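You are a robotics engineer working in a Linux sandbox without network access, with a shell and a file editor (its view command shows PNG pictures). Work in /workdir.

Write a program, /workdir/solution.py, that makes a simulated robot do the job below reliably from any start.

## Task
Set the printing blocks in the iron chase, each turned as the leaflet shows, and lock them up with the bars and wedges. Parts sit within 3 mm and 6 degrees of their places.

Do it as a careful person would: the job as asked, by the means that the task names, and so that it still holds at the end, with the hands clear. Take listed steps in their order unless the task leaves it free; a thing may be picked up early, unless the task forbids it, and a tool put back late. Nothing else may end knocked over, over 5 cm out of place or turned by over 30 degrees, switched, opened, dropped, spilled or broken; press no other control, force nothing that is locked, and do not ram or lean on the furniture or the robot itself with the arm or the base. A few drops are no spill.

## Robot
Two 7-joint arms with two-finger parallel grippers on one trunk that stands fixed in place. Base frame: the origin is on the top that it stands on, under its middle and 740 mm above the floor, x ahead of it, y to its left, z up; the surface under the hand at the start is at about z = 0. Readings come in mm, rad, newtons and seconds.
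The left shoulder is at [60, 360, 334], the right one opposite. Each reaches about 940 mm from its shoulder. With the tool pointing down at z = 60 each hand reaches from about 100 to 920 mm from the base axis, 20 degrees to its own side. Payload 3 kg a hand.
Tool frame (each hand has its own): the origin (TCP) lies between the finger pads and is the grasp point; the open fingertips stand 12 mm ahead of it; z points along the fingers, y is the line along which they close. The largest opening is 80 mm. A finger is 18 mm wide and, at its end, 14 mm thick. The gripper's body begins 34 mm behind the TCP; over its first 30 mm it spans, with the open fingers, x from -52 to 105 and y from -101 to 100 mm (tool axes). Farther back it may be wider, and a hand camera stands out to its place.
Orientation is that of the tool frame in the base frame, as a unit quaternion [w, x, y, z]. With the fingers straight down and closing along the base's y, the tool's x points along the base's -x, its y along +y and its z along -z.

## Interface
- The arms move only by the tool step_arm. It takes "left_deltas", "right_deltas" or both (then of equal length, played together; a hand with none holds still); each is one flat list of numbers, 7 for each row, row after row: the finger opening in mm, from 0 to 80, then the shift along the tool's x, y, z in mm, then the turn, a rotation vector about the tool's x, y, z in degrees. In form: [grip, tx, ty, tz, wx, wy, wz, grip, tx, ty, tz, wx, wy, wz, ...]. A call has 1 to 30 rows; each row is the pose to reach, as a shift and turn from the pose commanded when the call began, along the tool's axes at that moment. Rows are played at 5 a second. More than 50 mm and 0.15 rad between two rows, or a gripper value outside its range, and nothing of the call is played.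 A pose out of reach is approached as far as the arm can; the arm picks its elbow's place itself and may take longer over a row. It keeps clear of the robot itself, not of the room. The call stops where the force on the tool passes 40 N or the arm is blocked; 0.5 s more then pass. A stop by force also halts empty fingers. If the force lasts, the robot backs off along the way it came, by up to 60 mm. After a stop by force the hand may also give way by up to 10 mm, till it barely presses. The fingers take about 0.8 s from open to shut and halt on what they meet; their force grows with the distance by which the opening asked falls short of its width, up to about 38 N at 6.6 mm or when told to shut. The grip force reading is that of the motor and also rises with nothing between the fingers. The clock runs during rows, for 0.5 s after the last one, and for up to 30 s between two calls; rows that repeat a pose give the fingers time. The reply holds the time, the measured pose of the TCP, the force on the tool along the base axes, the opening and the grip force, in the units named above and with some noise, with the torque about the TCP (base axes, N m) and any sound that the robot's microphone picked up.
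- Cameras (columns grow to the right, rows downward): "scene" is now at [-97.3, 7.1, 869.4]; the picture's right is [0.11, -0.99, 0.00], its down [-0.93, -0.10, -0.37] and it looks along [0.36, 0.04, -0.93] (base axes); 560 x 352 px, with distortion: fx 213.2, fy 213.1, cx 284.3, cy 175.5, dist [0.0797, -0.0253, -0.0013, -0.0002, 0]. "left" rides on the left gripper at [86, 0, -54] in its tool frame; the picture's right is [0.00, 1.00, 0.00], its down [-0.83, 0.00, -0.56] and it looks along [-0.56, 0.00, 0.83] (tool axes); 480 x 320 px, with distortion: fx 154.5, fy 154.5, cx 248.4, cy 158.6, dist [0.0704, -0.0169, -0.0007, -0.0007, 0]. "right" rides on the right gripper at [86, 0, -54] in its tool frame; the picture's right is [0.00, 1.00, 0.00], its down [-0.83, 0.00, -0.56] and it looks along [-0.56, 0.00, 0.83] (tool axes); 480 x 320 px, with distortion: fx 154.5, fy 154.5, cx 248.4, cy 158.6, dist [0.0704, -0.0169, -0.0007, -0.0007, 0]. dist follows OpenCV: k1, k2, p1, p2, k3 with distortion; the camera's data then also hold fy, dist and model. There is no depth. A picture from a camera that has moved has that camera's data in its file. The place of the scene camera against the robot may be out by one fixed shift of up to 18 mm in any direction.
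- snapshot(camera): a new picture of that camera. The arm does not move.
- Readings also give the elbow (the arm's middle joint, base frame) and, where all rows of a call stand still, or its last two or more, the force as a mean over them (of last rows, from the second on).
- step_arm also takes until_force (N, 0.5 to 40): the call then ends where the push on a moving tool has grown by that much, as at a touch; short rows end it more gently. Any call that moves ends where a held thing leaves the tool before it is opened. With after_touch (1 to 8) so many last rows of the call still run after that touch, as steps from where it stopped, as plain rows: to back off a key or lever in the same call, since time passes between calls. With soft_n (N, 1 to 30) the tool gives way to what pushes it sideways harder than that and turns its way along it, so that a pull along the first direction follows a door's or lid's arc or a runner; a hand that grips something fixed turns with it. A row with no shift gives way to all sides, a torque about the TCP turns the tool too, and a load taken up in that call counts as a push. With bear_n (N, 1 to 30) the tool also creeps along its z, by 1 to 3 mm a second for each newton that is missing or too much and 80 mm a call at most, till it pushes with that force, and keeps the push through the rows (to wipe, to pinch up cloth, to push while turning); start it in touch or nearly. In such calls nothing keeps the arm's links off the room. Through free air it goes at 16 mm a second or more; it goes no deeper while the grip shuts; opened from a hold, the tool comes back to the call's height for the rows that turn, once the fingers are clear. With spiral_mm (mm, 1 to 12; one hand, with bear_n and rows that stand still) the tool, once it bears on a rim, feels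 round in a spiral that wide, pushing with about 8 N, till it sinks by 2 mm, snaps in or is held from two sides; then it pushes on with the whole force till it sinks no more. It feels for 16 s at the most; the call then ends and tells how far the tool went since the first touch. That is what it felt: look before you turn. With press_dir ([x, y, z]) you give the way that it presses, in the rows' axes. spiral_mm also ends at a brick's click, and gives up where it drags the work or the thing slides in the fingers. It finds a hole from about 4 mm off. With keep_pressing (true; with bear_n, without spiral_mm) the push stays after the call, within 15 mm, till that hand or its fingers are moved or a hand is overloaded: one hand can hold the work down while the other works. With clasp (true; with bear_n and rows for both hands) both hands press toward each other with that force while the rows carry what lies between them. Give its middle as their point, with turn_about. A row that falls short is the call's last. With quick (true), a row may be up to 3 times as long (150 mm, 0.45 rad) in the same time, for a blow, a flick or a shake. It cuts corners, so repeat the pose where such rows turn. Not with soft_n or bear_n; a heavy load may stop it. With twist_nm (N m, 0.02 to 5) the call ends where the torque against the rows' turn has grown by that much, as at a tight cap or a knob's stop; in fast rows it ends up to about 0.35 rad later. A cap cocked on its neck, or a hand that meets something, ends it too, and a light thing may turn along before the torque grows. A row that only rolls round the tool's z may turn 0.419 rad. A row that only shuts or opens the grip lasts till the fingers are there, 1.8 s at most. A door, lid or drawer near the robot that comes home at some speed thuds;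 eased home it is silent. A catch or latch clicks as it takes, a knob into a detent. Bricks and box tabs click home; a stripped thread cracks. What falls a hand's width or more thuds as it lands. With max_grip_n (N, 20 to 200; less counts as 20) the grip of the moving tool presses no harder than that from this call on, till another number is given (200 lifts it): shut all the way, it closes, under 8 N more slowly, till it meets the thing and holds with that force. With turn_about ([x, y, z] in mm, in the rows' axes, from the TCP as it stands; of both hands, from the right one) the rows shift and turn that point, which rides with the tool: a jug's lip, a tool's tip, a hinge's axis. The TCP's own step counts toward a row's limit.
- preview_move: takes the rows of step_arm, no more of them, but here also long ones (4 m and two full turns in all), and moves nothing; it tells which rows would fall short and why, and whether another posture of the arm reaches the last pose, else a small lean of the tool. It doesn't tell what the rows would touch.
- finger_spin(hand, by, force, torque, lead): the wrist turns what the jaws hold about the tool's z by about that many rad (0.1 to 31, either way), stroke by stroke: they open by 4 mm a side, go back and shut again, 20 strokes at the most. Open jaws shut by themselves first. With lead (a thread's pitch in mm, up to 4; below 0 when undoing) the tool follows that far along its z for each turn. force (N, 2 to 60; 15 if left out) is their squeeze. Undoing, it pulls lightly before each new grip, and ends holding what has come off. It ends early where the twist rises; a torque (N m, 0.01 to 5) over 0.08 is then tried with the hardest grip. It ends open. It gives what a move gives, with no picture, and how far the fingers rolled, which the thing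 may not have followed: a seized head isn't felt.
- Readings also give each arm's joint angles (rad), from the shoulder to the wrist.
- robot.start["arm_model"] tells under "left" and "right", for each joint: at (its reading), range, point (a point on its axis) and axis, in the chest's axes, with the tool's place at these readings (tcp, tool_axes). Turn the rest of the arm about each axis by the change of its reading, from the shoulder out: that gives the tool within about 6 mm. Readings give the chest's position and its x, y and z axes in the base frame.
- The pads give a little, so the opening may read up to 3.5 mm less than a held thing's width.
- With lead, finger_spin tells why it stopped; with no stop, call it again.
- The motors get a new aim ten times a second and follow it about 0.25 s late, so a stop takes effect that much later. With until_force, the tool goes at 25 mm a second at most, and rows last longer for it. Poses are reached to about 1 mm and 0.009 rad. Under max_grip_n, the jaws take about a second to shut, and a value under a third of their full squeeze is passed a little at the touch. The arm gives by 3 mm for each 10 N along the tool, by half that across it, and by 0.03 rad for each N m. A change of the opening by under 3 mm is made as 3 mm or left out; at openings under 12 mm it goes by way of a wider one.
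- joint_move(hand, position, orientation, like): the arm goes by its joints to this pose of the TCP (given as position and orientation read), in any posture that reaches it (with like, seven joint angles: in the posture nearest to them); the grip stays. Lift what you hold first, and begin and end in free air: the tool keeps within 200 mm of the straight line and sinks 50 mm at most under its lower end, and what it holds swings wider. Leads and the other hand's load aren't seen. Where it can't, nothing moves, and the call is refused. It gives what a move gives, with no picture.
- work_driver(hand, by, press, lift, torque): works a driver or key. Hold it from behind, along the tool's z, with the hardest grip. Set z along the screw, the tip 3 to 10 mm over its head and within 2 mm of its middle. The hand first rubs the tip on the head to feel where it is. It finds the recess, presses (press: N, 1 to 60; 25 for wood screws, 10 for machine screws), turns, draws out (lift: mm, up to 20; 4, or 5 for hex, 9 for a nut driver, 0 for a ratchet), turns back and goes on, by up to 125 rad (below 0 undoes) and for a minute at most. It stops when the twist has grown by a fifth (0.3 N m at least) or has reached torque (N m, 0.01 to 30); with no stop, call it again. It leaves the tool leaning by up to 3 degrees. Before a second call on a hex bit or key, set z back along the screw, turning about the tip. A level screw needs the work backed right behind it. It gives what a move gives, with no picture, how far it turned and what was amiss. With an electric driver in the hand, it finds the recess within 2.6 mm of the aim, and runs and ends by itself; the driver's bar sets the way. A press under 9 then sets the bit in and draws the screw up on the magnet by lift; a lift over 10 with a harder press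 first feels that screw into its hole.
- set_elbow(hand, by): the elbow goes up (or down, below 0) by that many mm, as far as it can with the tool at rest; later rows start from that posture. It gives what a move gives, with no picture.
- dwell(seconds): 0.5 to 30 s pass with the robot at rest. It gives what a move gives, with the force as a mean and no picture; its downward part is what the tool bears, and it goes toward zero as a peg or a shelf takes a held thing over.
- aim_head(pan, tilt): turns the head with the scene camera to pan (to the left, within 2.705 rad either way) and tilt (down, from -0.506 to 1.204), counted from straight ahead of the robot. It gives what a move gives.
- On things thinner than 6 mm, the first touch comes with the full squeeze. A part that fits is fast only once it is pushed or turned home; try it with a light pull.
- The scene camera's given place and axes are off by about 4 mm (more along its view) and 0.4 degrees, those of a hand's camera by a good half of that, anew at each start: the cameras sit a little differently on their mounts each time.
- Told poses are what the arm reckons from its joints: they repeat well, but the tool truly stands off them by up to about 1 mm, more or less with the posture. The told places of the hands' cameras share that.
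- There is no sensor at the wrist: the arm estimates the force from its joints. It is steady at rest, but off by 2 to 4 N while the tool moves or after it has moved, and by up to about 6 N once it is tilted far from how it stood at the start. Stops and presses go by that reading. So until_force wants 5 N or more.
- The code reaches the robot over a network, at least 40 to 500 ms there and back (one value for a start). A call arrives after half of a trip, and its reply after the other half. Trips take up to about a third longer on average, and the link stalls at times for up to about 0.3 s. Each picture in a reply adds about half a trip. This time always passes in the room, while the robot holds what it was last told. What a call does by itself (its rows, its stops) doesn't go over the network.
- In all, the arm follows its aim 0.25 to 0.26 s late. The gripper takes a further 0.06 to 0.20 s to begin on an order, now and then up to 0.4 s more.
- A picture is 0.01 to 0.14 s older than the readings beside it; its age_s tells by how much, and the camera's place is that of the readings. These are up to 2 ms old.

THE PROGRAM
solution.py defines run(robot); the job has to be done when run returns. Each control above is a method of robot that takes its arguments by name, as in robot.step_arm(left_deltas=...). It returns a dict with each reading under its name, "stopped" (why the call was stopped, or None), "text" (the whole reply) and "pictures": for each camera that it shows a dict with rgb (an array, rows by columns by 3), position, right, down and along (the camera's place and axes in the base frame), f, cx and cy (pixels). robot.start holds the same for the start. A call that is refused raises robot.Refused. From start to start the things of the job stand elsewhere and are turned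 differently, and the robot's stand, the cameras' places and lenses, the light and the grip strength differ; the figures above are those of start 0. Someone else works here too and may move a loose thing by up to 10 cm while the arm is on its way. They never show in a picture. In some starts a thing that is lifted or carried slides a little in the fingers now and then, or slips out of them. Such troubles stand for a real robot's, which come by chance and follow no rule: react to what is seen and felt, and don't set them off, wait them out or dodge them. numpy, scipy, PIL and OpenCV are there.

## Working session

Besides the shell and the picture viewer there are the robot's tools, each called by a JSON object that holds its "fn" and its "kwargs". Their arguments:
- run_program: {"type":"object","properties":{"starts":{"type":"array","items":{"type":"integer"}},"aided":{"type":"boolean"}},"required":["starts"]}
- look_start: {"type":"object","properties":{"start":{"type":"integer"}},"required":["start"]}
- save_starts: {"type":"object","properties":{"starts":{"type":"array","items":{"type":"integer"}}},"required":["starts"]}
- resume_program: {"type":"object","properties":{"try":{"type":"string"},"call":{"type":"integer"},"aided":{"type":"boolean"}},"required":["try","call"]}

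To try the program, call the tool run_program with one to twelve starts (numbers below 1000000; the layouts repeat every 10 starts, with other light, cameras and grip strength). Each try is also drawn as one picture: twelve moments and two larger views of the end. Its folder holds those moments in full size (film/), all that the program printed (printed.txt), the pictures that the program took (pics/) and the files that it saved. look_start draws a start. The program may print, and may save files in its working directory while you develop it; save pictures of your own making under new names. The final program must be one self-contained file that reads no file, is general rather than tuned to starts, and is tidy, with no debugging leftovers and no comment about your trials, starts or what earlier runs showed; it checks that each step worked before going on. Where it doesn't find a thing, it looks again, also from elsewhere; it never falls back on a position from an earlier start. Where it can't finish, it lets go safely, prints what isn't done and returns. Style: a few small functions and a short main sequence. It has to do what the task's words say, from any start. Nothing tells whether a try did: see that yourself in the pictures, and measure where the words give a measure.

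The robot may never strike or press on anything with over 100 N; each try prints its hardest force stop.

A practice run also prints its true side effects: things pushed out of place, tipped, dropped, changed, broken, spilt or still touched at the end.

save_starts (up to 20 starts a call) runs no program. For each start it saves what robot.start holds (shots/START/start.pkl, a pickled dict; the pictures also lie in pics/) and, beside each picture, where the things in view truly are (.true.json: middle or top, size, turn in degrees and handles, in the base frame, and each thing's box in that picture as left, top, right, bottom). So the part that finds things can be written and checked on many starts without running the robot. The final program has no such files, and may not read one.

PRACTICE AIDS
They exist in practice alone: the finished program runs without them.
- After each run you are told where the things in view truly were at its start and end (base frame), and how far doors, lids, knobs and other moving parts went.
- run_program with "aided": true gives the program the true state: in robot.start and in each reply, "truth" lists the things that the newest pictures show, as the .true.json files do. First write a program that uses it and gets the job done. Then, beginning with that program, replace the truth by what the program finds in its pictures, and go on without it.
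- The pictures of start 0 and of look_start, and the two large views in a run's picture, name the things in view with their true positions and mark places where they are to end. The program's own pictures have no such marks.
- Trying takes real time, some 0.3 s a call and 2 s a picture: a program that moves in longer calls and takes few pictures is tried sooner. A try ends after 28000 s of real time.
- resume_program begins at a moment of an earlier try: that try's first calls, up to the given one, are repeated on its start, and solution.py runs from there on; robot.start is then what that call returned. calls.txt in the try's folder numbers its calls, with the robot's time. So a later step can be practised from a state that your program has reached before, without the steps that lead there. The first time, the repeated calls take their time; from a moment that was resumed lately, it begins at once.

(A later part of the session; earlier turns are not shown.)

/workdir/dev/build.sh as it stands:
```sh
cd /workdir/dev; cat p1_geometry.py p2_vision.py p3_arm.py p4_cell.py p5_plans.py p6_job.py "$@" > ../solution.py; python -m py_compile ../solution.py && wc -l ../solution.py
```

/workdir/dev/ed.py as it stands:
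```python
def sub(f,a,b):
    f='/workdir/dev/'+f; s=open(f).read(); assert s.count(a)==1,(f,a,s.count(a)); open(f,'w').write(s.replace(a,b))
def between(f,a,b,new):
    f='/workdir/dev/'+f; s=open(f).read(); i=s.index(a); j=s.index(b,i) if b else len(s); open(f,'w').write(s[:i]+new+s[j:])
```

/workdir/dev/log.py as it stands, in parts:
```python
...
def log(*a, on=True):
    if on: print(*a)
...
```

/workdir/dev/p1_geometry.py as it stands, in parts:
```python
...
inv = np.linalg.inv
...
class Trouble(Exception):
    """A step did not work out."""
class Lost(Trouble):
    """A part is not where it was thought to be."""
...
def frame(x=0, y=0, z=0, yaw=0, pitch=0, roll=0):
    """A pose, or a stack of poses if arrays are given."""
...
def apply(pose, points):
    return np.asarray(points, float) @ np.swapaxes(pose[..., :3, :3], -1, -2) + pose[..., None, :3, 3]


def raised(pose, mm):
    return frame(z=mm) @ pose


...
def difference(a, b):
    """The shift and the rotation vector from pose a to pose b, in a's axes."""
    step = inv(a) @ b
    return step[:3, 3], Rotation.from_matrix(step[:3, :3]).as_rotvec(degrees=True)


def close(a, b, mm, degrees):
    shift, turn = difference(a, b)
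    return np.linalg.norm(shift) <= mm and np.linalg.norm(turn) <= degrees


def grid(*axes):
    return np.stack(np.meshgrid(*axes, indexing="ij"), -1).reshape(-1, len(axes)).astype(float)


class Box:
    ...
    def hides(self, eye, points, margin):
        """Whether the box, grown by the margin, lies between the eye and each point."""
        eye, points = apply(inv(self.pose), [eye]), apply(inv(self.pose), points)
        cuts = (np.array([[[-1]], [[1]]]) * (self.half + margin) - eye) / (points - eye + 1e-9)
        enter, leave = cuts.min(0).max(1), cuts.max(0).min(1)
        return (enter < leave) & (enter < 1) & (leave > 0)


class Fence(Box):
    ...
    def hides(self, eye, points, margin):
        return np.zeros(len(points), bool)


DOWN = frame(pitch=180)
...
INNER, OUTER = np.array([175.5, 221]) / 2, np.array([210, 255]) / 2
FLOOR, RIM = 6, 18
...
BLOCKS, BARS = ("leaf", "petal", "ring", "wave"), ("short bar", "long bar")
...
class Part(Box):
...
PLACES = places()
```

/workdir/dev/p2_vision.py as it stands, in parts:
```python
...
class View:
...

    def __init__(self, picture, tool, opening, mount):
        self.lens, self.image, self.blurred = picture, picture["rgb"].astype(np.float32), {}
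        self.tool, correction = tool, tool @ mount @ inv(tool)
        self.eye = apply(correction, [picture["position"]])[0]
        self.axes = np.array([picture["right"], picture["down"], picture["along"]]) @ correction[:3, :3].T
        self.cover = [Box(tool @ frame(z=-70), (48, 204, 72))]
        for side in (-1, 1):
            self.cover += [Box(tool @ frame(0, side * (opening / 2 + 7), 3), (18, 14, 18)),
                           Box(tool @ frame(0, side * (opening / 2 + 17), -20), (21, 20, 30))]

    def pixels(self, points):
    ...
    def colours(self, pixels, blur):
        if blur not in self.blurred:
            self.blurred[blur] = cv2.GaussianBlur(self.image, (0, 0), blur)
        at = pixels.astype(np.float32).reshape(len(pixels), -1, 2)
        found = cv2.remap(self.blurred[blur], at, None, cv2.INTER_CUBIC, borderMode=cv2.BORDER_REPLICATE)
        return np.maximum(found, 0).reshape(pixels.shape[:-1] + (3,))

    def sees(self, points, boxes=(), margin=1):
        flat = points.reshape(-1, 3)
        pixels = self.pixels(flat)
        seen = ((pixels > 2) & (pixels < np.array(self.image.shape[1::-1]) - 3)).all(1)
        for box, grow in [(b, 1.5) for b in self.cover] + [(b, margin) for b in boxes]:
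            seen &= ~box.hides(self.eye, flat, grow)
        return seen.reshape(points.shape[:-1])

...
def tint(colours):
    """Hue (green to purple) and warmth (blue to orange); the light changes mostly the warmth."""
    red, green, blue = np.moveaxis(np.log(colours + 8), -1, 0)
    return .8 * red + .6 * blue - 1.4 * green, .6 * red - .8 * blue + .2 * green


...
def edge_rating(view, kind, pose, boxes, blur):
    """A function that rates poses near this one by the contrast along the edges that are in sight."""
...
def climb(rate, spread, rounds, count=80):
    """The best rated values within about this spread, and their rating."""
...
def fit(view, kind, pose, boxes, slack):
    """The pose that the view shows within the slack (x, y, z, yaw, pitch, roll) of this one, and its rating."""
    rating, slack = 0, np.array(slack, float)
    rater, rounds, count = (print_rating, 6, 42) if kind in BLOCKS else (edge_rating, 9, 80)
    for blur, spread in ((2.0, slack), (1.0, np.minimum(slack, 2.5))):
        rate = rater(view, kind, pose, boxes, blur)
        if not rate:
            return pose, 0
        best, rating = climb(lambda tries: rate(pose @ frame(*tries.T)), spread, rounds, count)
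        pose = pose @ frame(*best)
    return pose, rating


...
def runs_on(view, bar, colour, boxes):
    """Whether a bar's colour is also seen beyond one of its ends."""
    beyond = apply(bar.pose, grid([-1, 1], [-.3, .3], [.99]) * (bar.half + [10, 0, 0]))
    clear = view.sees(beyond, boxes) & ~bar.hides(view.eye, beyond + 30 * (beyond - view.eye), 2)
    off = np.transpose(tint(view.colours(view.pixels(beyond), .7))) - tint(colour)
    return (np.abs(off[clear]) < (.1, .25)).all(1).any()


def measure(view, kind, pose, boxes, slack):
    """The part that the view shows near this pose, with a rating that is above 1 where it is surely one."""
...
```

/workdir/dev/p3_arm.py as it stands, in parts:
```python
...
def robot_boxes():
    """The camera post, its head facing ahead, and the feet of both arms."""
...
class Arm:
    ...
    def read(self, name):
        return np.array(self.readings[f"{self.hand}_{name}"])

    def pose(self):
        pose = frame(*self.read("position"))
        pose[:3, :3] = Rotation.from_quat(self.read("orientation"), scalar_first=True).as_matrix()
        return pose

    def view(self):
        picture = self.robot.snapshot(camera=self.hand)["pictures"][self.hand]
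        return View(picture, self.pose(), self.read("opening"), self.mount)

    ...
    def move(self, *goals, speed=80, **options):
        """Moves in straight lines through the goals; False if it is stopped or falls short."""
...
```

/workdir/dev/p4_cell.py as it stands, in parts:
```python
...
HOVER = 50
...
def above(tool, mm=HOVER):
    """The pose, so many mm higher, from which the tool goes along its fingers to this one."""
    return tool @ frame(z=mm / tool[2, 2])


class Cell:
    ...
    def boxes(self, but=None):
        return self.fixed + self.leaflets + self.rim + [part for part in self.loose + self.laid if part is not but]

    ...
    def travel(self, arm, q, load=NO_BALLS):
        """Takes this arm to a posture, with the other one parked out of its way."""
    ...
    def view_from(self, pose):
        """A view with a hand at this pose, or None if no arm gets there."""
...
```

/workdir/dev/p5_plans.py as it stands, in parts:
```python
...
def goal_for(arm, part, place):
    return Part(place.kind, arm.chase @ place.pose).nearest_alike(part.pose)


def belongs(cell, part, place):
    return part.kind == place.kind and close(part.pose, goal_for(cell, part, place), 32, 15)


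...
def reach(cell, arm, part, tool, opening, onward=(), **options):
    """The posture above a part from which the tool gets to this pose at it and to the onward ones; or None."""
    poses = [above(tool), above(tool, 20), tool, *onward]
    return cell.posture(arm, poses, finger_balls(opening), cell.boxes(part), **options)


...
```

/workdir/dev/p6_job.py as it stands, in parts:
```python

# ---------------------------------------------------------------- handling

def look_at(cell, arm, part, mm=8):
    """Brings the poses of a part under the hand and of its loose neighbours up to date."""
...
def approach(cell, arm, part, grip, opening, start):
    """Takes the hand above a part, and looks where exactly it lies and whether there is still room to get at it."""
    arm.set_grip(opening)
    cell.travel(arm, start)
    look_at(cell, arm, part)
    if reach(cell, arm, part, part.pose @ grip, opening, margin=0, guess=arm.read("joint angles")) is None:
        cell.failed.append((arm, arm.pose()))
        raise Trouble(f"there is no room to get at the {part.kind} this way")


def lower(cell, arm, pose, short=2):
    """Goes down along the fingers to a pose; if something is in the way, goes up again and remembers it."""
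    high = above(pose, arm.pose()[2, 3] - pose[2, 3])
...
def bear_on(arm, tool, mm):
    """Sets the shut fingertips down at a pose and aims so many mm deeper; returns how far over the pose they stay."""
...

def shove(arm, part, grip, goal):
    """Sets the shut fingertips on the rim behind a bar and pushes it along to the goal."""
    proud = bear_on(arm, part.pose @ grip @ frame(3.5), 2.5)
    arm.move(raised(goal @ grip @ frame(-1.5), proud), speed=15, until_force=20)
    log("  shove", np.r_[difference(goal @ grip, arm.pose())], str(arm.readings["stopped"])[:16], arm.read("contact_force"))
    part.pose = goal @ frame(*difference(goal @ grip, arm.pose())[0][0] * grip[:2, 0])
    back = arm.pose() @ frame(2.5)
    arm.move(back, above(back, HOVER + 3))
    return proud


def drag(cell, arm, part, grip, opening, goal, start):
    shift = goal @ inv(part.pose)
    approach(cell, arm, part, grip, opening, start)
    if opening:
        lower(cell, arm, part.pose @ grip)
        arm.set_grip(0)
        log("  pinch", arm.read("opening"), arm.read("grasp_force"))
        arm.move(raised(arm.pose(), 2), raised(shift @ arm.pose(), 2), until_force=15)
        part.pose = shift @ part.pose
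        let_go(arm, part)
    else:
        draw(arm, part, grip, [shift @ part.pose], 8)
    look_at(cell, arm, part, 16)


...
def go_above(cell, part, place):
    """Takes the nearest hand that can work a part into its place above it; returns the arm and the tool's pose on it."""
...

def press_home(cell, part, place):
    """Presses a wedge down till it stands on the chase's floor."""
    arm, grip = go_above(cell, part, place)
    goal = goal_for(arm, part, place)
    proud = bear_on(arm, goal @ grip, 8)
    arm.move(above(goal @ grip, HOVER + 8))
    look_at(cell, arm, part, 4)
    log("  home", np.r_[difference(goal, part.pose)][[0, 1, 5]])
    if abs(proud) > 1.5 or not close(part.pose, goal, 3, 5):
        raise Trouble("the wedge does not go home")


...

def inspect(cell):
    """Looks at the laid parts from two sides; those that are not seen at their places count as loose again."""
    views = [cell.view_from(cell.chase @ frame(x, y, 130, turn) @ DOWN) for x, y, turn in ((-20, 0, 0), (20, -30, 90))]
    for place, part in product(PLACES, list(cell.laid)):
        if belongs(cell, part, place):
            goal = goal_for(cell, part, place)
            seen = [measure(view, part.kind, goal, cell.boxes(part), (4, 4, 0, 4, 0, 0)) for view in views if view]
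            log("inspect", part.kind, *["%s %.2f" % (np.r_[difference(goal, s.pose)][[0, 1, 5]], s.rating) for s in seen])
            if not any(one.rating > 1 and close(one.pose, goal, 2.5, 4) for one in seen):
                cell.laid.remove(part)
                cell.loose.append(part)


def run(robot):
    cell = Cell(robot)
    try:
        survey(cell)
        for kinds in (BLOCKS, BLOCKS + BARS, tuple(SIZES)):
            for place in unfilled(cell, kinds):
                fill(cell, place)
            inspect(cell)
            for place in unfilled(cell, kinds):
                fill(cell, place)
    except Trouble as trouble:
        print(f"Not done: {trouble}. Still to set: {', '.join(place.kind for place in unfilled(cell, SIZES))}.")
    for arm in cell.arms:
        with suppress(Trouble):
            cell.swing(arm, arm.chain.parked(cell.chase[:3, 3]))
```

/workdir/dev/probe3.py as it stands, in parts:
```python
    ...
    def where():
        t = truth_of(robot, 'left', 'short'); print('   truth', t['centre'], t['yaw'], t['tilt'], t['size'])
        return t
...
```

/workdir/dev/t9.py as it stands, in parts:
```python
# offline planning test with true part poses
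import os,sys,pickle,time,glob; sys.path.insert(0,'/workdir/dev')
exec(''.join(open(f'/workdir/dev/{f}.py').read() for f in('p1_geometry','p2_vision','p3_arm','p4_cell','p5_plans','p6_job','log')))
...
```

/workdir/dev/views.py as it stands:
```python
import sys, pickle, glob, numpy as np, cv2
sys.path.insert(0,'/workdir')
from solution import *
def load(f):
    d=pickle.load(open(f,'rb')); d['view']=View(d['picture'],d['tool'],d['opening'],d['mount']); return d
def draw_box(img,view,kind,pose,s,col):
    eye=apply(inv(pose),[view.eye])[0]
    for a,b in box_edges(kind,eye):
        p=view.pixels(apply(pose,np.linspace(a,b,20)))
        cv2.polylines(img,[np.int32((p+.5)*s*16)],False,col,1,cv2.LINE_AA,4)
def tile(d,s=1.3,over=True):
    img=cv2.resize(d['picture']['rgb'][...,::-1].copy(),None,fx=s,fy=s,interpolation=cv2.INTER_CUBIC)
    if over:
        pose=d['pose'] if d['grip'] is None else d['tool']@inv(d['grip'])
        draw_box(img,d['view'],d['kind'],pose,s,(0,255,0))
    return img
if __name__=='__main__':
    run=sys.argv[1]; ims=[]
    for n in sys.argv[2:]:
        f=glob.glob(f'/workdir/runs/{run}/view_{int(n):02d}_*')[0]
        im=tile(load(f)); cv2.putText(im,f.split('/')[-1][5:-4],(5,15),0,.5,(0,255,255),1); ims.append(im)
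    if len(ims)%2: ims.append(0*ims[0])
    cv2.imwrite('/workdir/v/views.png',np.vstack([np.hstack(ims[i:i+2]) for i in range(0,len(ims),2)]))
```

View /workdir/v/a.png

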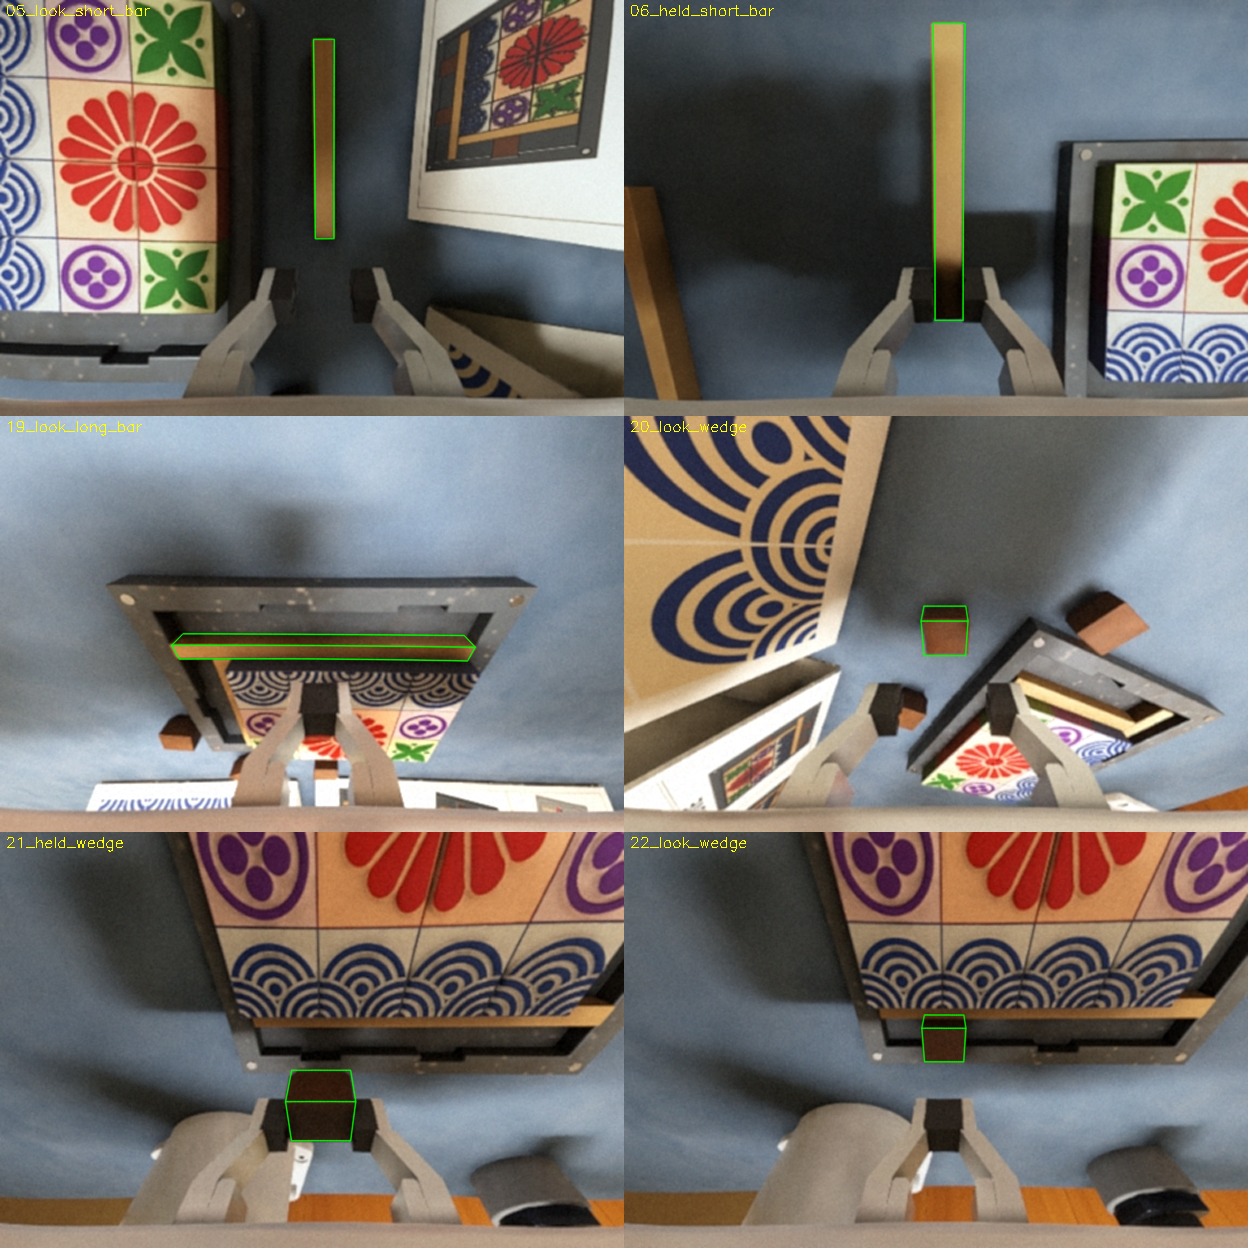

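```bash
cd /workdir; ls runs/022_start7/view* | sed -n 9,14p;  python dev/views.py 022_start7 12 13; cp v/views.png v/a.png; python dev/views.py 022_start4 25 26; python -c "
import cv2,numpy as np
cv2.imwrite('v/a.png',np.vstack([cv2.imread('v/a.png'),cv2.imread('v/views.png')]))"; sed -n 190,196p runs/022_start7/printed.txt; sed -n 274,286p runs/022_start4/printed.txt
```

```text
runs/022_start7/view_09_look_short_bar.pkl
runs/022_start7/view_10_look_short_bar.pkl
runs/022_start7/view_11_look_long_bar.pkl
runs/022_start7/view_12_look_long_bar.pkl
runs/022_start7/view_13_look_long_bar.pkl
runs/022_start7/view_14_look_long_bar.pkl
  home [-4.5 -0.1 -0.2]
Carry left long bar [269.4 404.3] -> [305. 409.   7.] tilt 15 t 685.6
  look long bar [-13.3   0.5   0.4] rating 0.00
Trying again: a long bar is not where it was.
Carry left long bar [269.1 403.5] -> [305. 409.   7.] tilt 15 t 696.2
  look long bar [-0.4  1.5  0. ] rating 0.00
Trying again: a long bar is not where it was.
Carry right wedge [456.1 192.9] -> [228.7 163.8  18.5] tilt 0 t 1216.4
  look wedge [ 0.1 -0.3 -1.4] rating 1.84
  lower [-0.1 -0.3 -0.3 -0.2 -0.2  0.1] None
  grip 29.2 29.1
  lower [-0.2  0.2 -0.5 -0.5 -0.1 -0.1] None
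  bear [-0.2  1.4 -0.3 -0.2  0.1  0.3] None [-1.9 -5.  17.4]
  look wedge [ 7.8  0.2 -0.6] rating 1.81
  home [ 7.8  0.2 -0.6]
Trying again: the wedge does not go home.
  bear [-0.4  0.9 -0.4 -0.1 -0.1 -0.3] None [-3.1 -6.3 18.1]
  look wedge [ 0.3 -0.1 -0.7] rating 1.80
  home [ 8.1  0.1 -1.3]
Trying again: the wedge does not go home.
```

View /workdir/v/a.png

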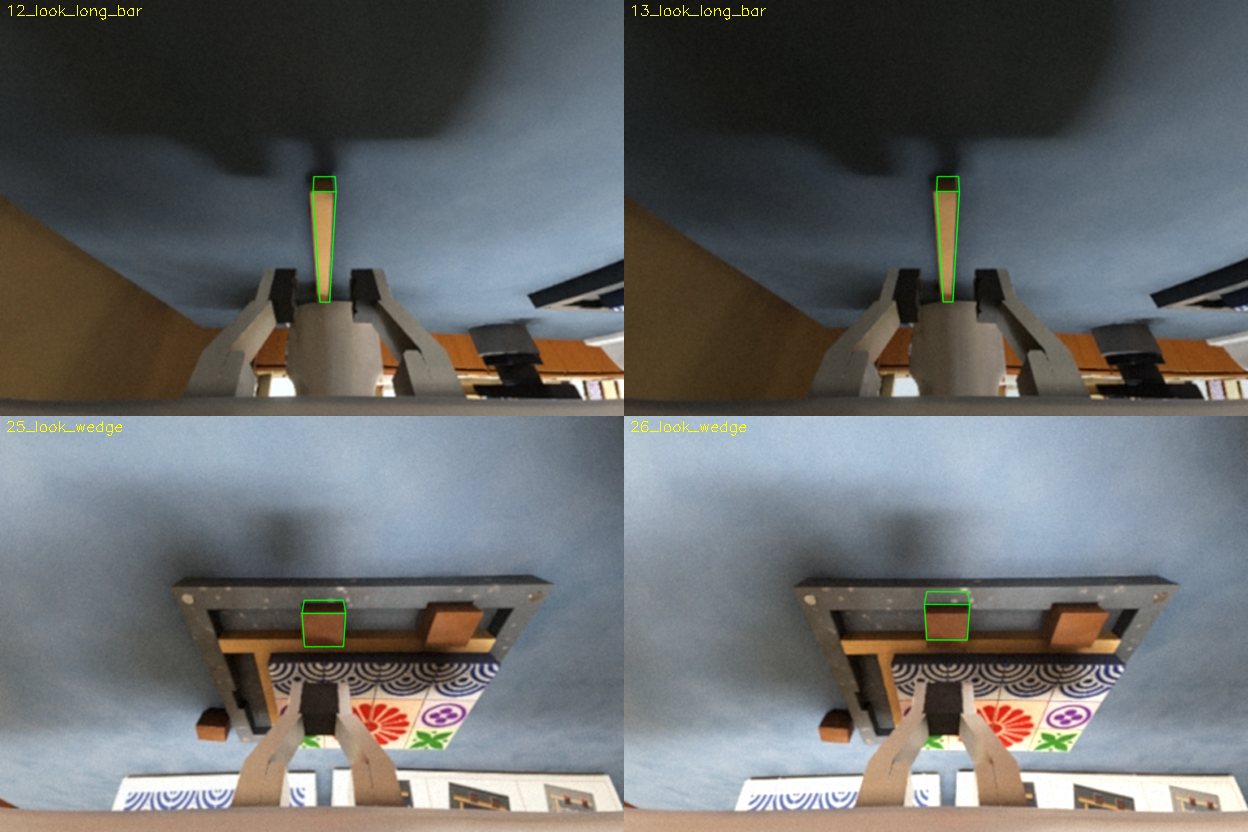

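```bash
cd /workdir; cat > dev/t17.py <<'EOF'
import sys,glob; sys.path.insert(0,'/workdir/dev')
from views import *
np.set_printoptions(precision=2,suppress=True,linewidth=170)
for run,n in (('022_start7',11),('022_start7',12),('022_start1',None)):
  fs=glob.glob(f'/workdir/runs/{run}/view_{n:02d}_*') if n else sorted(glob.glob(f'/workdir/runs/{run}/view_*look_long*'))
  for f in fs:
    d=load(f); v=d['view']; k=d['kind']; print(f[-28:], d['pose'][:2,3])
    for blur in (2,1):
        r=edge_rating(v,k,d['pose'],robot_boxes(),blur)
        print('  along',r(d['pose']@frame(np.arange(-14,15,2.))))
    for i in range(2):
        p,r=fit(v,k,d['pose'],robot_boxes(),(8,8,0,4,0,0)); bar=Part(k,p)
        span=np.linspace(-.7,.7,9); top=apply(p,grid(span,span,[1])*bar.half); seen=v.sees(top,robot_boxes())
        c=v.colours(v.pixels(top),.7)[seen].mean(0)
        beyond=apply(bar.pose,grid([-1,1],[-.3,.3],[.99])*(bar.half+[10,0,0]))
        clear=v.sees(beyond,robot_boxes())&~bar.hides(v.eye,beyond+30*(beyond-v.eye),2)
        print('  ',np.r_[difference(d['pose'],p)][[0,1,5]],round(r/.25,2),seen.mean(),np.array(tint(c)),clear,(np.transpose(tint(v.colours(v.pixels(beyond),.7)))-tint(c)).ravel())
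EOF
python dev/t17.py | head -50
```

```text
t7/view_11_look_long_bar.pkl [269.37 404.29]
  along [0.54 0.54 0.53 0.51 0.5  0.51 0.52 0.52 0.52 0.5  0.49 0.47 0.46 0.46 0.46]
  along [0.48 0.47 0.44 0.43 0.43 0.41 0.44 0.46 0.44 0.41 0.4  0.39 0.38 0.39 0.38]
   [0.36 0.63 0.44] 2.04 1.0 [-0.08  0.5 ] [ True  True False False] [ 0.06 -0.13  0.05 -0.1   0.06 -0.01  0.06 -0.04]
   [0.31 0.71 0.4 ] 2.04 1.0 [-0.08  0.5 ] [ True  True False False] [ 0.06 -0.13  0.05 -0.11  0.05 -0.01  0.06 -0.03]
t7/view_12_look_long_bar.pkl [269.14 403.5 ]
  along [0.53 0.53 0.52 0.51 0.5  0.51 0.51 0.51 0.5  0.48 0.47 0.46 0.46 0.46 0.45]
  along [0.44 0.43 0.39 0.39 0.39 0.39 0.42 0.42 0.39 0.36 0.36 0.35 0.35 0.35 0.36]
   [-13.64   1.43   0.05] 2.02 1.0 [-0.08  0.5 ] [ True  True False False] [ 0.06 -0.24  0.05 -0.22  0.01  0.05  0.02  0.04]
   [-13.73   1.47   0.07] 2.02 1.0 [-0.08  0.5 ] [ True  True False False] [ 0.06 -0.24  0.05 -0.22  0.01  0.05  0.02  0.04]
t1/view_23_look_long_bar.pkl [436.31 441.69]
  along [0.06 0.06 0.06 0.05 0.05 0.05 0.05 0.04 0.04 0.04 0.04 0.05 0.04 0.04 0.05]
  along [0.04 0.04 0.04 0.04 0.03 0.04 0.03 0.03 0.03 0.03 0.03 0.03 0.03 0.03 0.03]
   [-9.69 12.34  0.3 ] 0.82 1.0 [ 0.01 -0.04] [ True  True  True  True] [-0.02 -0.06 -0.02 -0.06 -0.    0.01  0.    0.03]
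   [-9.79 12.39  0.28] 0.82 1.0 [ 0.01 -0.04] [ True  True  True  True] [-0.02 -0.06 -0.02 -0.06 -0.01  0.01  0.    0.04]
t1/view_24_look_long_bar.pkl [418.24 506.37]
  along [0.36 0.37 0.37 0.38 0.39 0.4  0.4  0.44 0.46 0.41 0.4  0.38 0.36 0.35 0.35]
  along [0.16 0.17 0.17 0.17 0.18 0.19 0.2  0.21 0.25 0.19 0.17 0.16 0.16 0.15 0.15]
   [ 1.35  2.38 -0.19] 2.3 1.0 [-0.07  0.55] [ True  True  True  True] [ 0.07 -0.66  0.06 -0.66  0.04 -0.62  0.09 -0.63]
   [ 1.43  2.41 -0.2 ] 2.3 1.0 [-0.07  0.55] [ True  True  True  True] [ 0.07 -0.66  0.06 -0.66  0.03 -0.62  0.08 -0.63]
t1/view_26_look_long_bar.pkl [233.63  89.22]
  along [0.51 0.51 0.51 0.52 0.53 0.54 0.55 0.57 0.55 0.52 0.51 0.51 0.49 0.48 0.48]
  along [0.44 0.45 0.45 0.46 0.47 0.47 0.49 0.51 0.48 0.46 0.46 0.45 0.45 0.44 0.43]
   [-0.77  0.96 -0.28] 2.17 1.0 [-0.03  0.79] [ True  True  True  True] [ 0.04 -0.76  0.04 -0.76  0.06 -0.55  0.03 -0.53]
   [-0.72  0.95 -0.3 ] 2.17 1.0 [-0.03  0.79] [ True  True  True  True] [ 0.04 -0.76  0.04 -0.76  0.06 -0.55  0.03 -0.53]
t1/view_27_look_long_bar.pkl [252.    89.58]
  along [0.4  0.4  0.41 0.43 0.43 0.44 0.47 0.5  0.48 0.43 0.41 0.41 0.4  0.39 0.39]
  along [0.34 0.34 0.36 0.36 0.36 0.37 0.4  0.45 0.41 0.36 0.35 0.34 0.35 0.34 0.33]
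   [ 0.15  1.   -0.2 ] 1.86 1.0 [-0.02  0.72] [ True  True  True  True] [ 0.03 -0.68  0.02 -0.66  0.03 -0.48  0.01 -0.46]
   [ 0.14  0.94 -0.21] 1.86 1.0 [-0.02  0.72] [ True  True  True  True] [ 0.03 -0.68  0.02 -0.66  0.03 -0.48  0.01 -0.46]
t1/view_28_look_long_bar.pkl [251.36  89.45]
  along [0.4  0.39 0.39 0.39 0.39 0.4  0.44 0.46 0.44 0.4  0.37 0.37 0.36 0.35 0.35]
  along [0.35 0.34 0.34 0.35 0.36 0.35 0.37 0.43 0.4  0.33 0.33 0.33 0.33 0.31 0.31]
   [ 0.21 -0.19  0.19] 1.75 1.0 [-0.02  0.74] [ True  True  True  True] [ 0.04 -0.62  0.01 -0.6   0.02 -0.45  0.04 -0.44]
   [ 0.29 -0.2   0.16] 1.75 1.0 [-0.02  0.74] [ True  True  True  True] [ 0.04 -0.62  0.01 -0.6   0.02 -0.45  0.04 -0.44]
t1/view_29_look_long_bar.pkl [252.6   89.29]
  along [0.39 0.38 0.38 0.38 0.37 0.41 0.44 0.45 0.42 0.38 0.36 0.36 0.35 0.34 0.34]
  along [0.33 0.33 0.33 0.33 0.33 0.33 0.38 0.39 0.34 0.31 0.3  0.3  0.3  0.28 0.28]
   [-0.54  0.83  0.19] 1.67 1.0 [-0.03  0.74] [ True  True  True  True] [ 0.04 -0.63  0.04 -0.63  0.02 -0.44  0.04 -0.47]
   [-0.43  0.82  0.17] 1.67 1.0 [-0.03  0.74] [ True  True  True  True] [ 0.04 -0.63  0.04 -0.63  0.02 -0.44  0.04 -0.48]
```

```bash
cd /workdir; for d in 008_start0 009_start0 009_start6 014_start0 014_start6 018_start0 019_start0 022_start4; do echo "== $d: $(grep -c ' grip' runs/$d/printed.txt) grips"; awk '/ grip /{n++} /slipped/{print "   lift", n, $0}' runs/$d/printed.txt | cut -c1-100; done
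```

```text
== 008_start0: 22 grips
   lift 12 Trying again: a petal slipped out of the fingers.
== 009_start0: 17 grips
   lift 2 Trying again: a petal slipped out of the fingers.
   lift 6 Trying again: a leaf slipped out of the fingers.
   lift 9 Trying again: a ring slipped out of the fingers.
== 009_start6: 8 grips
   lift 1 Trying again: a leaf slipped out of the fingers.
   lift 5 Trying again: a leaf slipped out of the fingers.
== 014_start0: 20 grips
   lift 9 Trying again: a petal slipped out of the fingers.
== 014_start6: 24 grips
   lift 10 Trying again: a petal slipped out of the fingers.
   lift 15 Trying again: a wave slipped out of the fingers.
== 018_start0: 3 grips
   lift 2 Trying again: a long bar slipped out of the fingers.
== 019_start0: 5 grips
   lift 1 Trying again: a long bar slipped out of the fingers.
== 022_start4: 24 grips
   lift 7 Trying again: a petal slipped out of the fingers.
   lift 16 Trying again: a wave slipped out of the fingers.
```

```bash
cd /workdir/dev; cat > /tmp/e.py <<'EOF'
from ed import *
sub('p2_vision.py','''    for blur, spread in ((2.0, slack), (1.0, np.minimum(slack, 2.5))):
        rate = rater(view, kind, pose, boxes, blur)
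        if not rate:
            return pose, 0
        best, rating = climb(lambda tries: rate(pose @ frame(*tries.T)), spread, rounds, count)
''','''    for blur, spread, pull in ((2.0, slack, .005), (1.0, np.minimum(slack, 2.5), 0)):
        rate = rater(view, kind, pose, boxes, blur)
        if not rate:
            return pose, 0
        best, rating = climb(lambda tries: rate(pose @ frame(*tries.T)) - pull * np.hypot(*tries.T[:2]),
                             spread, rounds, count)
''')
sub('p2_vision.py','''    off = np.transpose(tint(view.colours(view.pixels(beyond), .7))) - tint(colour)
    return (np.abs(off[clear]) < (.1, .25)).all(1).any()
''','''    there = view.colours(view.pixels(beyond), .7)
    off = np.c_[np.transpose(tint(there)) - tint(colour), np.log((there[:, 0] + 8) / (colour[0] + 8))]
    return (np.abs(off[clear]) < (.1, .25, .7)).all(1).any()
''')
EOF
PYTHONPATH=. python /tmp/e.py; sh build.sh log.py; cat > t18.py <<'EOF'
import sys,glob; sys.path.insert(0,'/workdir/dev')
from views import *
np.set_printoptions(precision=1,suppress=True,linewidth=170)
def rims(ch):
    out=[]
    for side,(dx,dy) in product((-1,1),np.eye(2)):
        middle,thick=side*(INNER+OUTER)/2,OUTER-INNER
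        out.append(Box(ch@frame(dx*middle[0],dy*middle[1],RIM/2),(*np.where([dx,dy],thick,2*OUTER),RIM)))
    return out
for f in sys.argv[1:]:
    d=load(f); v=d['view']; k=d['kind']; b=robot_boxes()+rims(d['chase'])
    res=[measure(v,k,d['pose'],b,(8,8,0,4 if k in BARS else 12,0,0)) for i in range(3)]
    print(f[8:].replace('view_','').replace('_look',''),*['%s %.1f'%(np.r_[difference(d['pose'],r.pose)][[0,1,5]],r.rating) for r in res])
EOF
cd ..; python dev/t18.py runs/022_start7/view_1[12]* runs/022_start4/view_25* runs/022_start[134]/view*look_long* runs/022_start[13]/view*look_wedge* | tr -s ' '
```

```text
1332 ../solution.py
_start7/11_long_bar.pkl [0.3 0.7 0.4] 2.0 [0.2 0.7 0.4] 2.0 [0.3 0.7 0.4] 2.0
_start7/12_long_bar.pkl [-0.4 1.5 0. ] 2.0 [-0.4 1.5 0. ] 2.0 [-0.5 1.5 0. ] 2.0
_start4/25_wedge.pkl [ 7.7 0.2 -0.6] 1.8 [ 7.8 0.2 -0.7] 1.8 [ 7.7 0.2 -0.6] 1.8
_start1/23_long_bar.pkl [-2.8 12.3 0.4] 0.0 [-2.8 12.3 0.4] 0.0 [-2.8 12.2 0.5] 0.0
_start1/24_long_bar.pkl [ 1.4 2.4 -0.2] 2.3 [ 1.4 2.4 -0.2] 2.3 [ 1.4 2.4 -0.2] 2.3
_start1/26_long_bar.pkl [-0.4 1. -0.3] 2.3 [-0.4 1. -0.3] 2.3 [-0.4 1. -0.3] 2.3
_start1/27_long_bar.pkl [ 0.2 1. -0.2] 1.9 [ 0.1 1. -0.2] 1.9 [ 0.2 1. -0.2] 1.9
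_start1/28_long_bar.pkl [ 0.3 -0.2 0.2] 1.8 [ 0.2 -0.2 0.2] 1.8 [ 0.2 -0.2 0.2] 1.8
_start1/29_long_bar.pkl [-0.5 0.8 0.2] 1.7 [-0.6 0.8 0.2] 1.7 [-0.4 0.8 0.2] 1.7
_start3/09_long_bar.pkl [-0.4 0.1 -0.2] 2.0 [-0.4 0.1 -0.2] 2.0 [-0.4 0.1 -0.2] 2.0
_start3/10_long_bar.pkl [-7.7 12.2 0. ] 0.0 [-7.7 12.2 0. ] 0.0 [-7.7 12.2 -0. ] 0.0
_start3/11_long_bar.pkl [-1.6 0.2 -0.2] 2.0 [-1.6 0.2 -0.1] 2.0 [-1.6 0.3 -0.1] 2.0
_start3/12_long_bar.pkl [ 1. 0.9 -0.3] 0.0 [ 1.2 0.8 -0.3] 0.0 [ 1.1 0.8 -0.3] 0.0
_start3/13_long_bar.pkl [-2.3 0.5 0.2] 2.5 [-2.3 0.5 0.2] 2.5 [-2.3 0.5 0.2] 2.5
_start3/15_long_bar.pkl [1.6 0.9 0.3] 2.3 [1.6 0.9 0.3] 2.3 [1.6 0.9 0.3] 2.3
_start3/17_long_bar.pkl [ 0.7 -0.4 0.7] 2.3 [ 0.7 -0.4 0.7] 2.3 [ 0.8 -0.4 0.7] 2.3
_start3/18_long_bar.pkl [ 0.9 -0.3 -0. ] 2.0 [ 0.8 -0.3 -0. ] 2.0 [ 0.8 -0.3 -0. ] 2.0
_start4/13_long_bar.pkl [-10. 0.8 0.1] 2.2 [-9.9 0.8 0.1] 2.2 [-10. 0.8 0.1] 2.2
_start4/15_long_bar.pkl [-0.4 -0.8 -0.2] 2.1 [-0.5 -0.8 -0.2] 2.1 [-0.5 -0.8 -0.2] 2.1
_start4/17_long_bar.pkl [0.9 1.3 0.7] 2.3 [1. 1.3 0.7] 2.3 [0.9 1.3 0.6] 2.3
_start4/18_long_bar.pkl [-0.1 -2.1 1. ] 2.1 [-0.1 -2.1 1. ] 2.1 [-0.2 -2.1 1. ] 2.1
_start4/19_long_bar.pkl [-0.1 0.3 0.1] 1.8 [-0.1 0.2 0.1] 1.8 [-0.1 0.3 0.1] 1.8
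_start1/30_wedge.pkl [-1.8 -0.4 -3.5] 2.2 [-1.7 -0.5 -3.5] 2.2 [-1.7 -0.4 -3.9] 2.2
_start1/32_wedge.pkl [ 1.1 1.1 -1.4] 1.8 [ 1.1 1.1 -1.4] 1.8 [ 1.1 1.1 -1.4] 1.8
_start1/34_wedge.pkl [-0.8 -0.1 -0.7] 1.8 [-0.8 -0.1 -0.9] 1.8 [-0.8 -0. -0.5] 1.8
_start1/35_wedge.pkl [-0.6 0.6 -0.8] 1.5 [-0.6 0.6 -0.8] 1.5 [-0.7 0.6 -0.9] 1.5
_start1/37_wedge.pkl [ 0.7 0.4 -0.5] 1.6 [ 0.7 0.4 -0.3] 1.6 [ 0.7 0.4 -0.4] 1.6
_start1/38_wedge.pkl [ 4.5 -2.7 5.3] 1.4 [ 4.8 -5.6 -2.9] 1.4 [ 4.7 -5.6 -2.9] 1.4
_start1/39_wedge.pkl [ 4.7 2.5 20.2] 1.9 [ 4.7 2.5 20.1] 1.9 [ 4.7 2.5 20.2] 1.9
_start1/40_wedge.pkl [-0.4 0.2 0.7] 1.8 [-0.4 0.2 0.9] 1.8 [-0.4 0.3 0.8] 1.8
_start1/42_wedge.pkl [ 0.2 -0.5 -0.6] 1.7 [ 0.2 -0.5 -0.6] 1.7 [ 0.2 -0.5 -0.7] 1.7
_start1/44_wedge.pkl [0. 1.5 0.8] 1.8 [0. 1.6 0.7] 1.8 [-0. 1.5 0.8] 1.8
_start3/19_wedge.pkl [-0. -0.1 2.2] 1.9 [-0.1 -0.1 2.1] 1.9 [-0.1 -0.2 2.1] 1.9
_start3/21_wedge.pkl [ 0.8 -0.2 0.6] 1.7 [ 0.8 -0.2 0.8] 1.7 [ 0.8 -0.2 0.6] 1.7
_start3/22_wedge.pkl [-0.6 0.4 0. ] 1.9 [-0.6 0.4 0.1] 1.9 [-0.6 0.4 0.1] 1.9
_start3/24_wedge.pkl [-0.8 -0.9 0.4] 1.8 [-0.7 -0.9 0.7] 1.8 [-0.8 -0.9 0.3] 1.8
_start3/25_wedge.pkl [-1.2 0.7 -0.4] 1.3 [-1.1 0.7 -0.3] 1.3 [-1.1 0.8 -0.3] 1.3
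_start3/27_wedge.pkl [ 1.2 -0. -0.1] 1.8 [ 1.2 -0. -0.1] 1.8 [ 1.2 -0.1 -0.1] 1.8
```

```bash
cd /workdir; cat > dev/t19.py <<'EOF'
import sys,glob; sys.path.insert(0,'/workdir/dev')
from views import *
ims=[]
for f in sys.argv[1:]:
    d=load(f); v=d['view']; k=d['kind']
    r=measure(v,k,d['pose'],robot_boxes(),(8,8,0,4 if k in BARS else 12,0,0))
    im=tile(d); draw_box(im,v,k,r.pose,1.3,(0,0,255)); cv2.putText(im,f[8:]+' %.1f'%r.rating,(5,15),0,.5,(0,255,255),1); ims.append(im)
if len(ims)%2: ims.append(0*ims[0])
cv2.imwrite('/workdir/v/views.png',np.vstack([np.hstack(ims[i:i+2]) for i in range(0,len(ims),2)]))
EOF
python dev/t19.py runs/022_start3/view_1[02]* runs/022_start4/view_13* runs/022_start1/view_38*; grep -n -A2 "long bar" runs/022_start3/printed.txt | tr -s ' ' | cut -c1-110 | head -24
```

```text
234:Drag right long bar [442.7 228.1] -> [462.7 262.8 7. ] tilt 0 t 866.3
235: look long bar [-0.4 0.1 -0.2] rating 1.95
236- bear [-0.2 -0.8 -0.5 0.2 -0.2 0.1] None [-0.4 0.4 6.6]
237- draw [ 0.1 0.3 -0.4 -0.5 0.1 0. ] None [-2.3 -3.1 9. ]
238: look long bar [-27.7 12. 0.2] rating 1.80
239:Drag right long bar [445.8 236.6] -> [465.8 202. 7. ] tilt 0 t 880.8
240: look long bar [-1.6 0.3 -0.1] rating 1.96
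241- bear [-0.9 -0.6 -0.4 -0. 0. -0.1] None [-3.2 -2.2 7.4]
242- draw [-0.3 0.6 -0.4 -0. -0.1 0.1] None [-3.7 1.3 7.1]
243: look long bar [18.9 13.4 -1.1] rating 1.86
244:Carry left long bar [454.7 221.2] -> [410. -55.1 7. ] tilt 30 t 894.8
245: look long bar [-2.3 0.5 0.2] rating 2.49
246- lower [ 0.1 -0.1 0.5 -0.2 0.2 0.1] None
247- grip 13.2 26.9
--
249:Carry right long bar [410. -55.1] -> [233.4 189.9 19.3] tilt 0 t 920.3
250: look long bar [1.6 0.9 0.3] rating 2.32
251- lower [ 0.3 0.3 -0.9 0. -0.1 -0.1] None
252- grip 13.2 27.3
--
256: look long bar [ 0.8 -0.4 0.7] rating 2.29
257- off [ 0.7 18.1 0.7]
258- bear [ 0.2 -0.1 -0.4 0. 0. 0.2] None [-2.1 -4.1 8.9]
--
```

View /workdir/v/views.png

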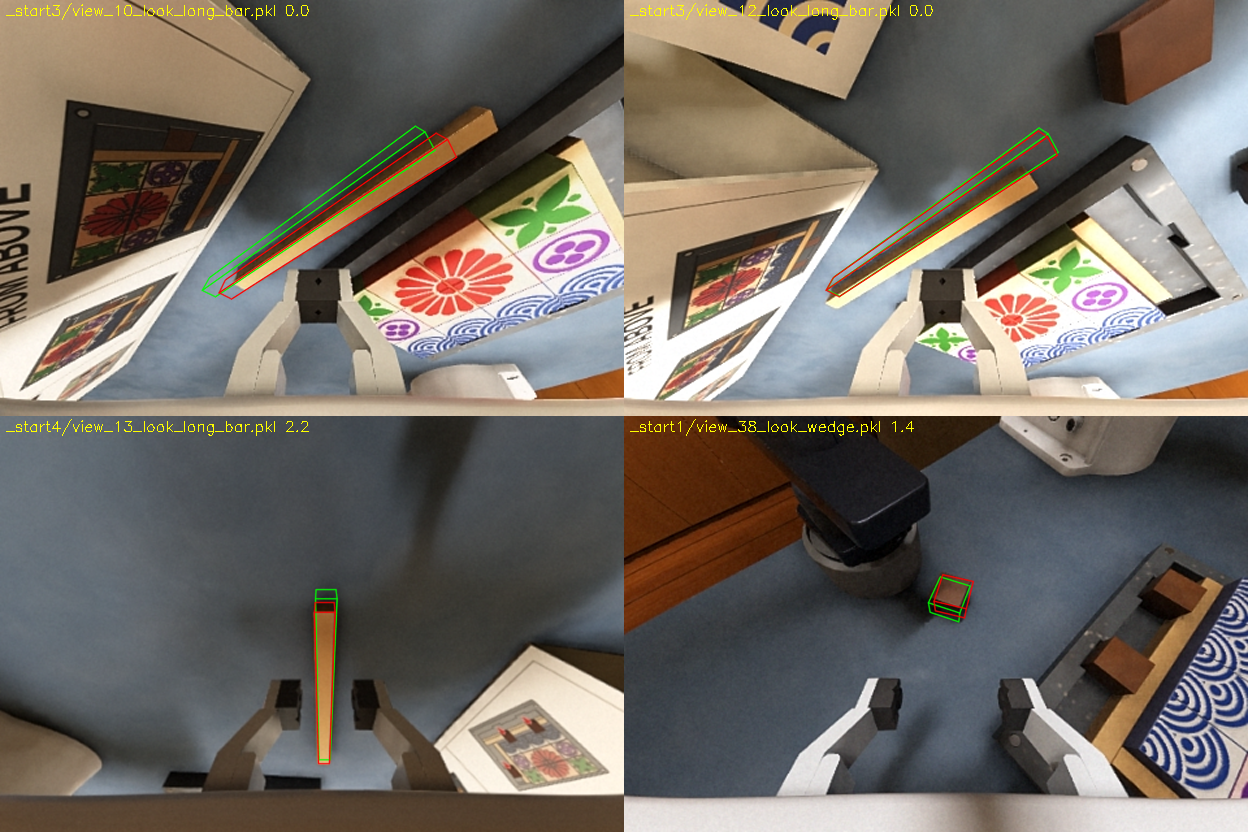

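```bash
cd /workdir/dev; cat > /tmp/e.py <<'EOF'
from ed import *
sub('p2_vision.py','(2.0, slack, .005)','(2.0, slack, .04 / slack[0])')
sub('p2_vision.py','''    def __init__(self, picture, tool, opening, mount):
        self.lens, self.image, self.blurred = picture, picture["rgb"].astype(np.float32), {}
        self.tool, correction = tool, tool @ mount @ inv(tool)
''','''    def __init__(self, picture, tool, opening, mount, chase=None):
        self.lens, self.image, self.blurred = picture, picture["rgb"].astype(np.float32), {}
        self.tool, self.chase, correction = tool, chase, tool @ mount @ inv(tool)
''')
sub('p3_arm.py','self.read("opening"), self.mount)','self.read("opening"), self.mount, self.chase)')
between('p6_job.py','def shove(','def drag(','''def shove(arm, part, grip, goal):
    """Feels for the rim behind a bar, then pushes the bar to the goal with the fingertips just clear of the rim."""
    tool = part.pose @ grip @ frame(3.5)
    proud = bear_on(arm, tool, 2)
    arm.move(raised(arm.pose(), proud + 2.5), speed=10)
    arm.move(raised(goal @ grip @ frame(-1.5), arm.pose()[2, 3] - tool[2, 3]), speed=10, until_force=12)
    log("  shove", np.r_[difference(goal @ grip, arm.pose())], str(arm.readings["stopped"])[:16], arm.read("contact_force"))
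    part.pose = goal @ frame(*difference(goal @ grip, arm.pose())[0][0] * grip[:2, 0])
    back = arm.pose() @ frame(2.5)
    arm.move(back, above(back))
    return proud


''')
sub('p6_job.py','''    cell.travel(arm, start)
    look_at(cell, arm, part)
    if reach(cell, arm, part, part.pose @ grip, opening, margin=0, guess=arm.read("joint angles")) is None:
        cell.failed.append((arm, arm.pose()))
        raise Trouble(f"there is no room to get at the {part.kind} this way")
''','''    cell.travel(arm, start)
    try:
        look_at(cell, arm, part)
        if reach(cell, arm, part, part.pose @ grip, opening, margin=0, guess=arm.read("joint angles")) is None:
            raise Trouble(f"there is no room to get at the {part.kind} this way")
    except Trouble:
        cell.failed.append((arm, arm.pose()))
        raise
''')
between('p6_job.py','def press_home(','# ------','''def press_home(cell, part, place):
    """Presses a wedge down, and feels that it stands on the chase's floor: it only gets that deep in its notch."""
    arm, grip = go_above(cell, part, place)
    part.pose = goal_for(arm, part, place)
    proud = bear_on(arm, part.pose @ grip, 8)
    arm.move(above(part.pose @ grip, HOVER + 8))
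    if abs(proud) > 1.5:
        raise Lost(part, "does not go home")


''')
between('p6_job.py','def inspect(','def run(','''def sits(cell, view, part):
    """Whether a view shows a laid part at its place."""
    goal = next(goal_for(view, part, place) for place in PLACES if belongs(cell, part, place))
    seen = measure(view, part.kind, goal, cell.boxes(part), (3, 3, 0, 4, 0, 0))
    log("inspect", part.kind, np.r_[difference(goal, seen.pose)][[0, 1, 5]], "%.2f" % seen.rating, on=not (seen.rating > 1 and close(seen.pose, goal, 1.7, 3)))
    return seen.rating > 1 and close(seen.pose, goal, 2.5, 4)


def inspect(cell):
    """Looks at the laid parts from one side after another; those never seen at their places count as loose again."""
    doubtful = list(cell.laid)
    for x, y, turn in ((-20, 0, 0), (20, -30, 90), (20, 30, -90), (20, 0, 180), (30, 40, 0)):
        view = doubtful and cell.view_from(cell.chase @ frame(x, y, 130, turn) @ DOWN)
        if view:
            doubtful = [part for part in doubtful if not sits(cell, view, part)]
    cell.laid = [part for part in cell.laid if part not in doubtful]
    cell.loose += doubtful


''')
EOF
PYTHONPATH=. python /tmp/e.py; sh build.sh log.py
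```

```text
1341 ../solution.py
```

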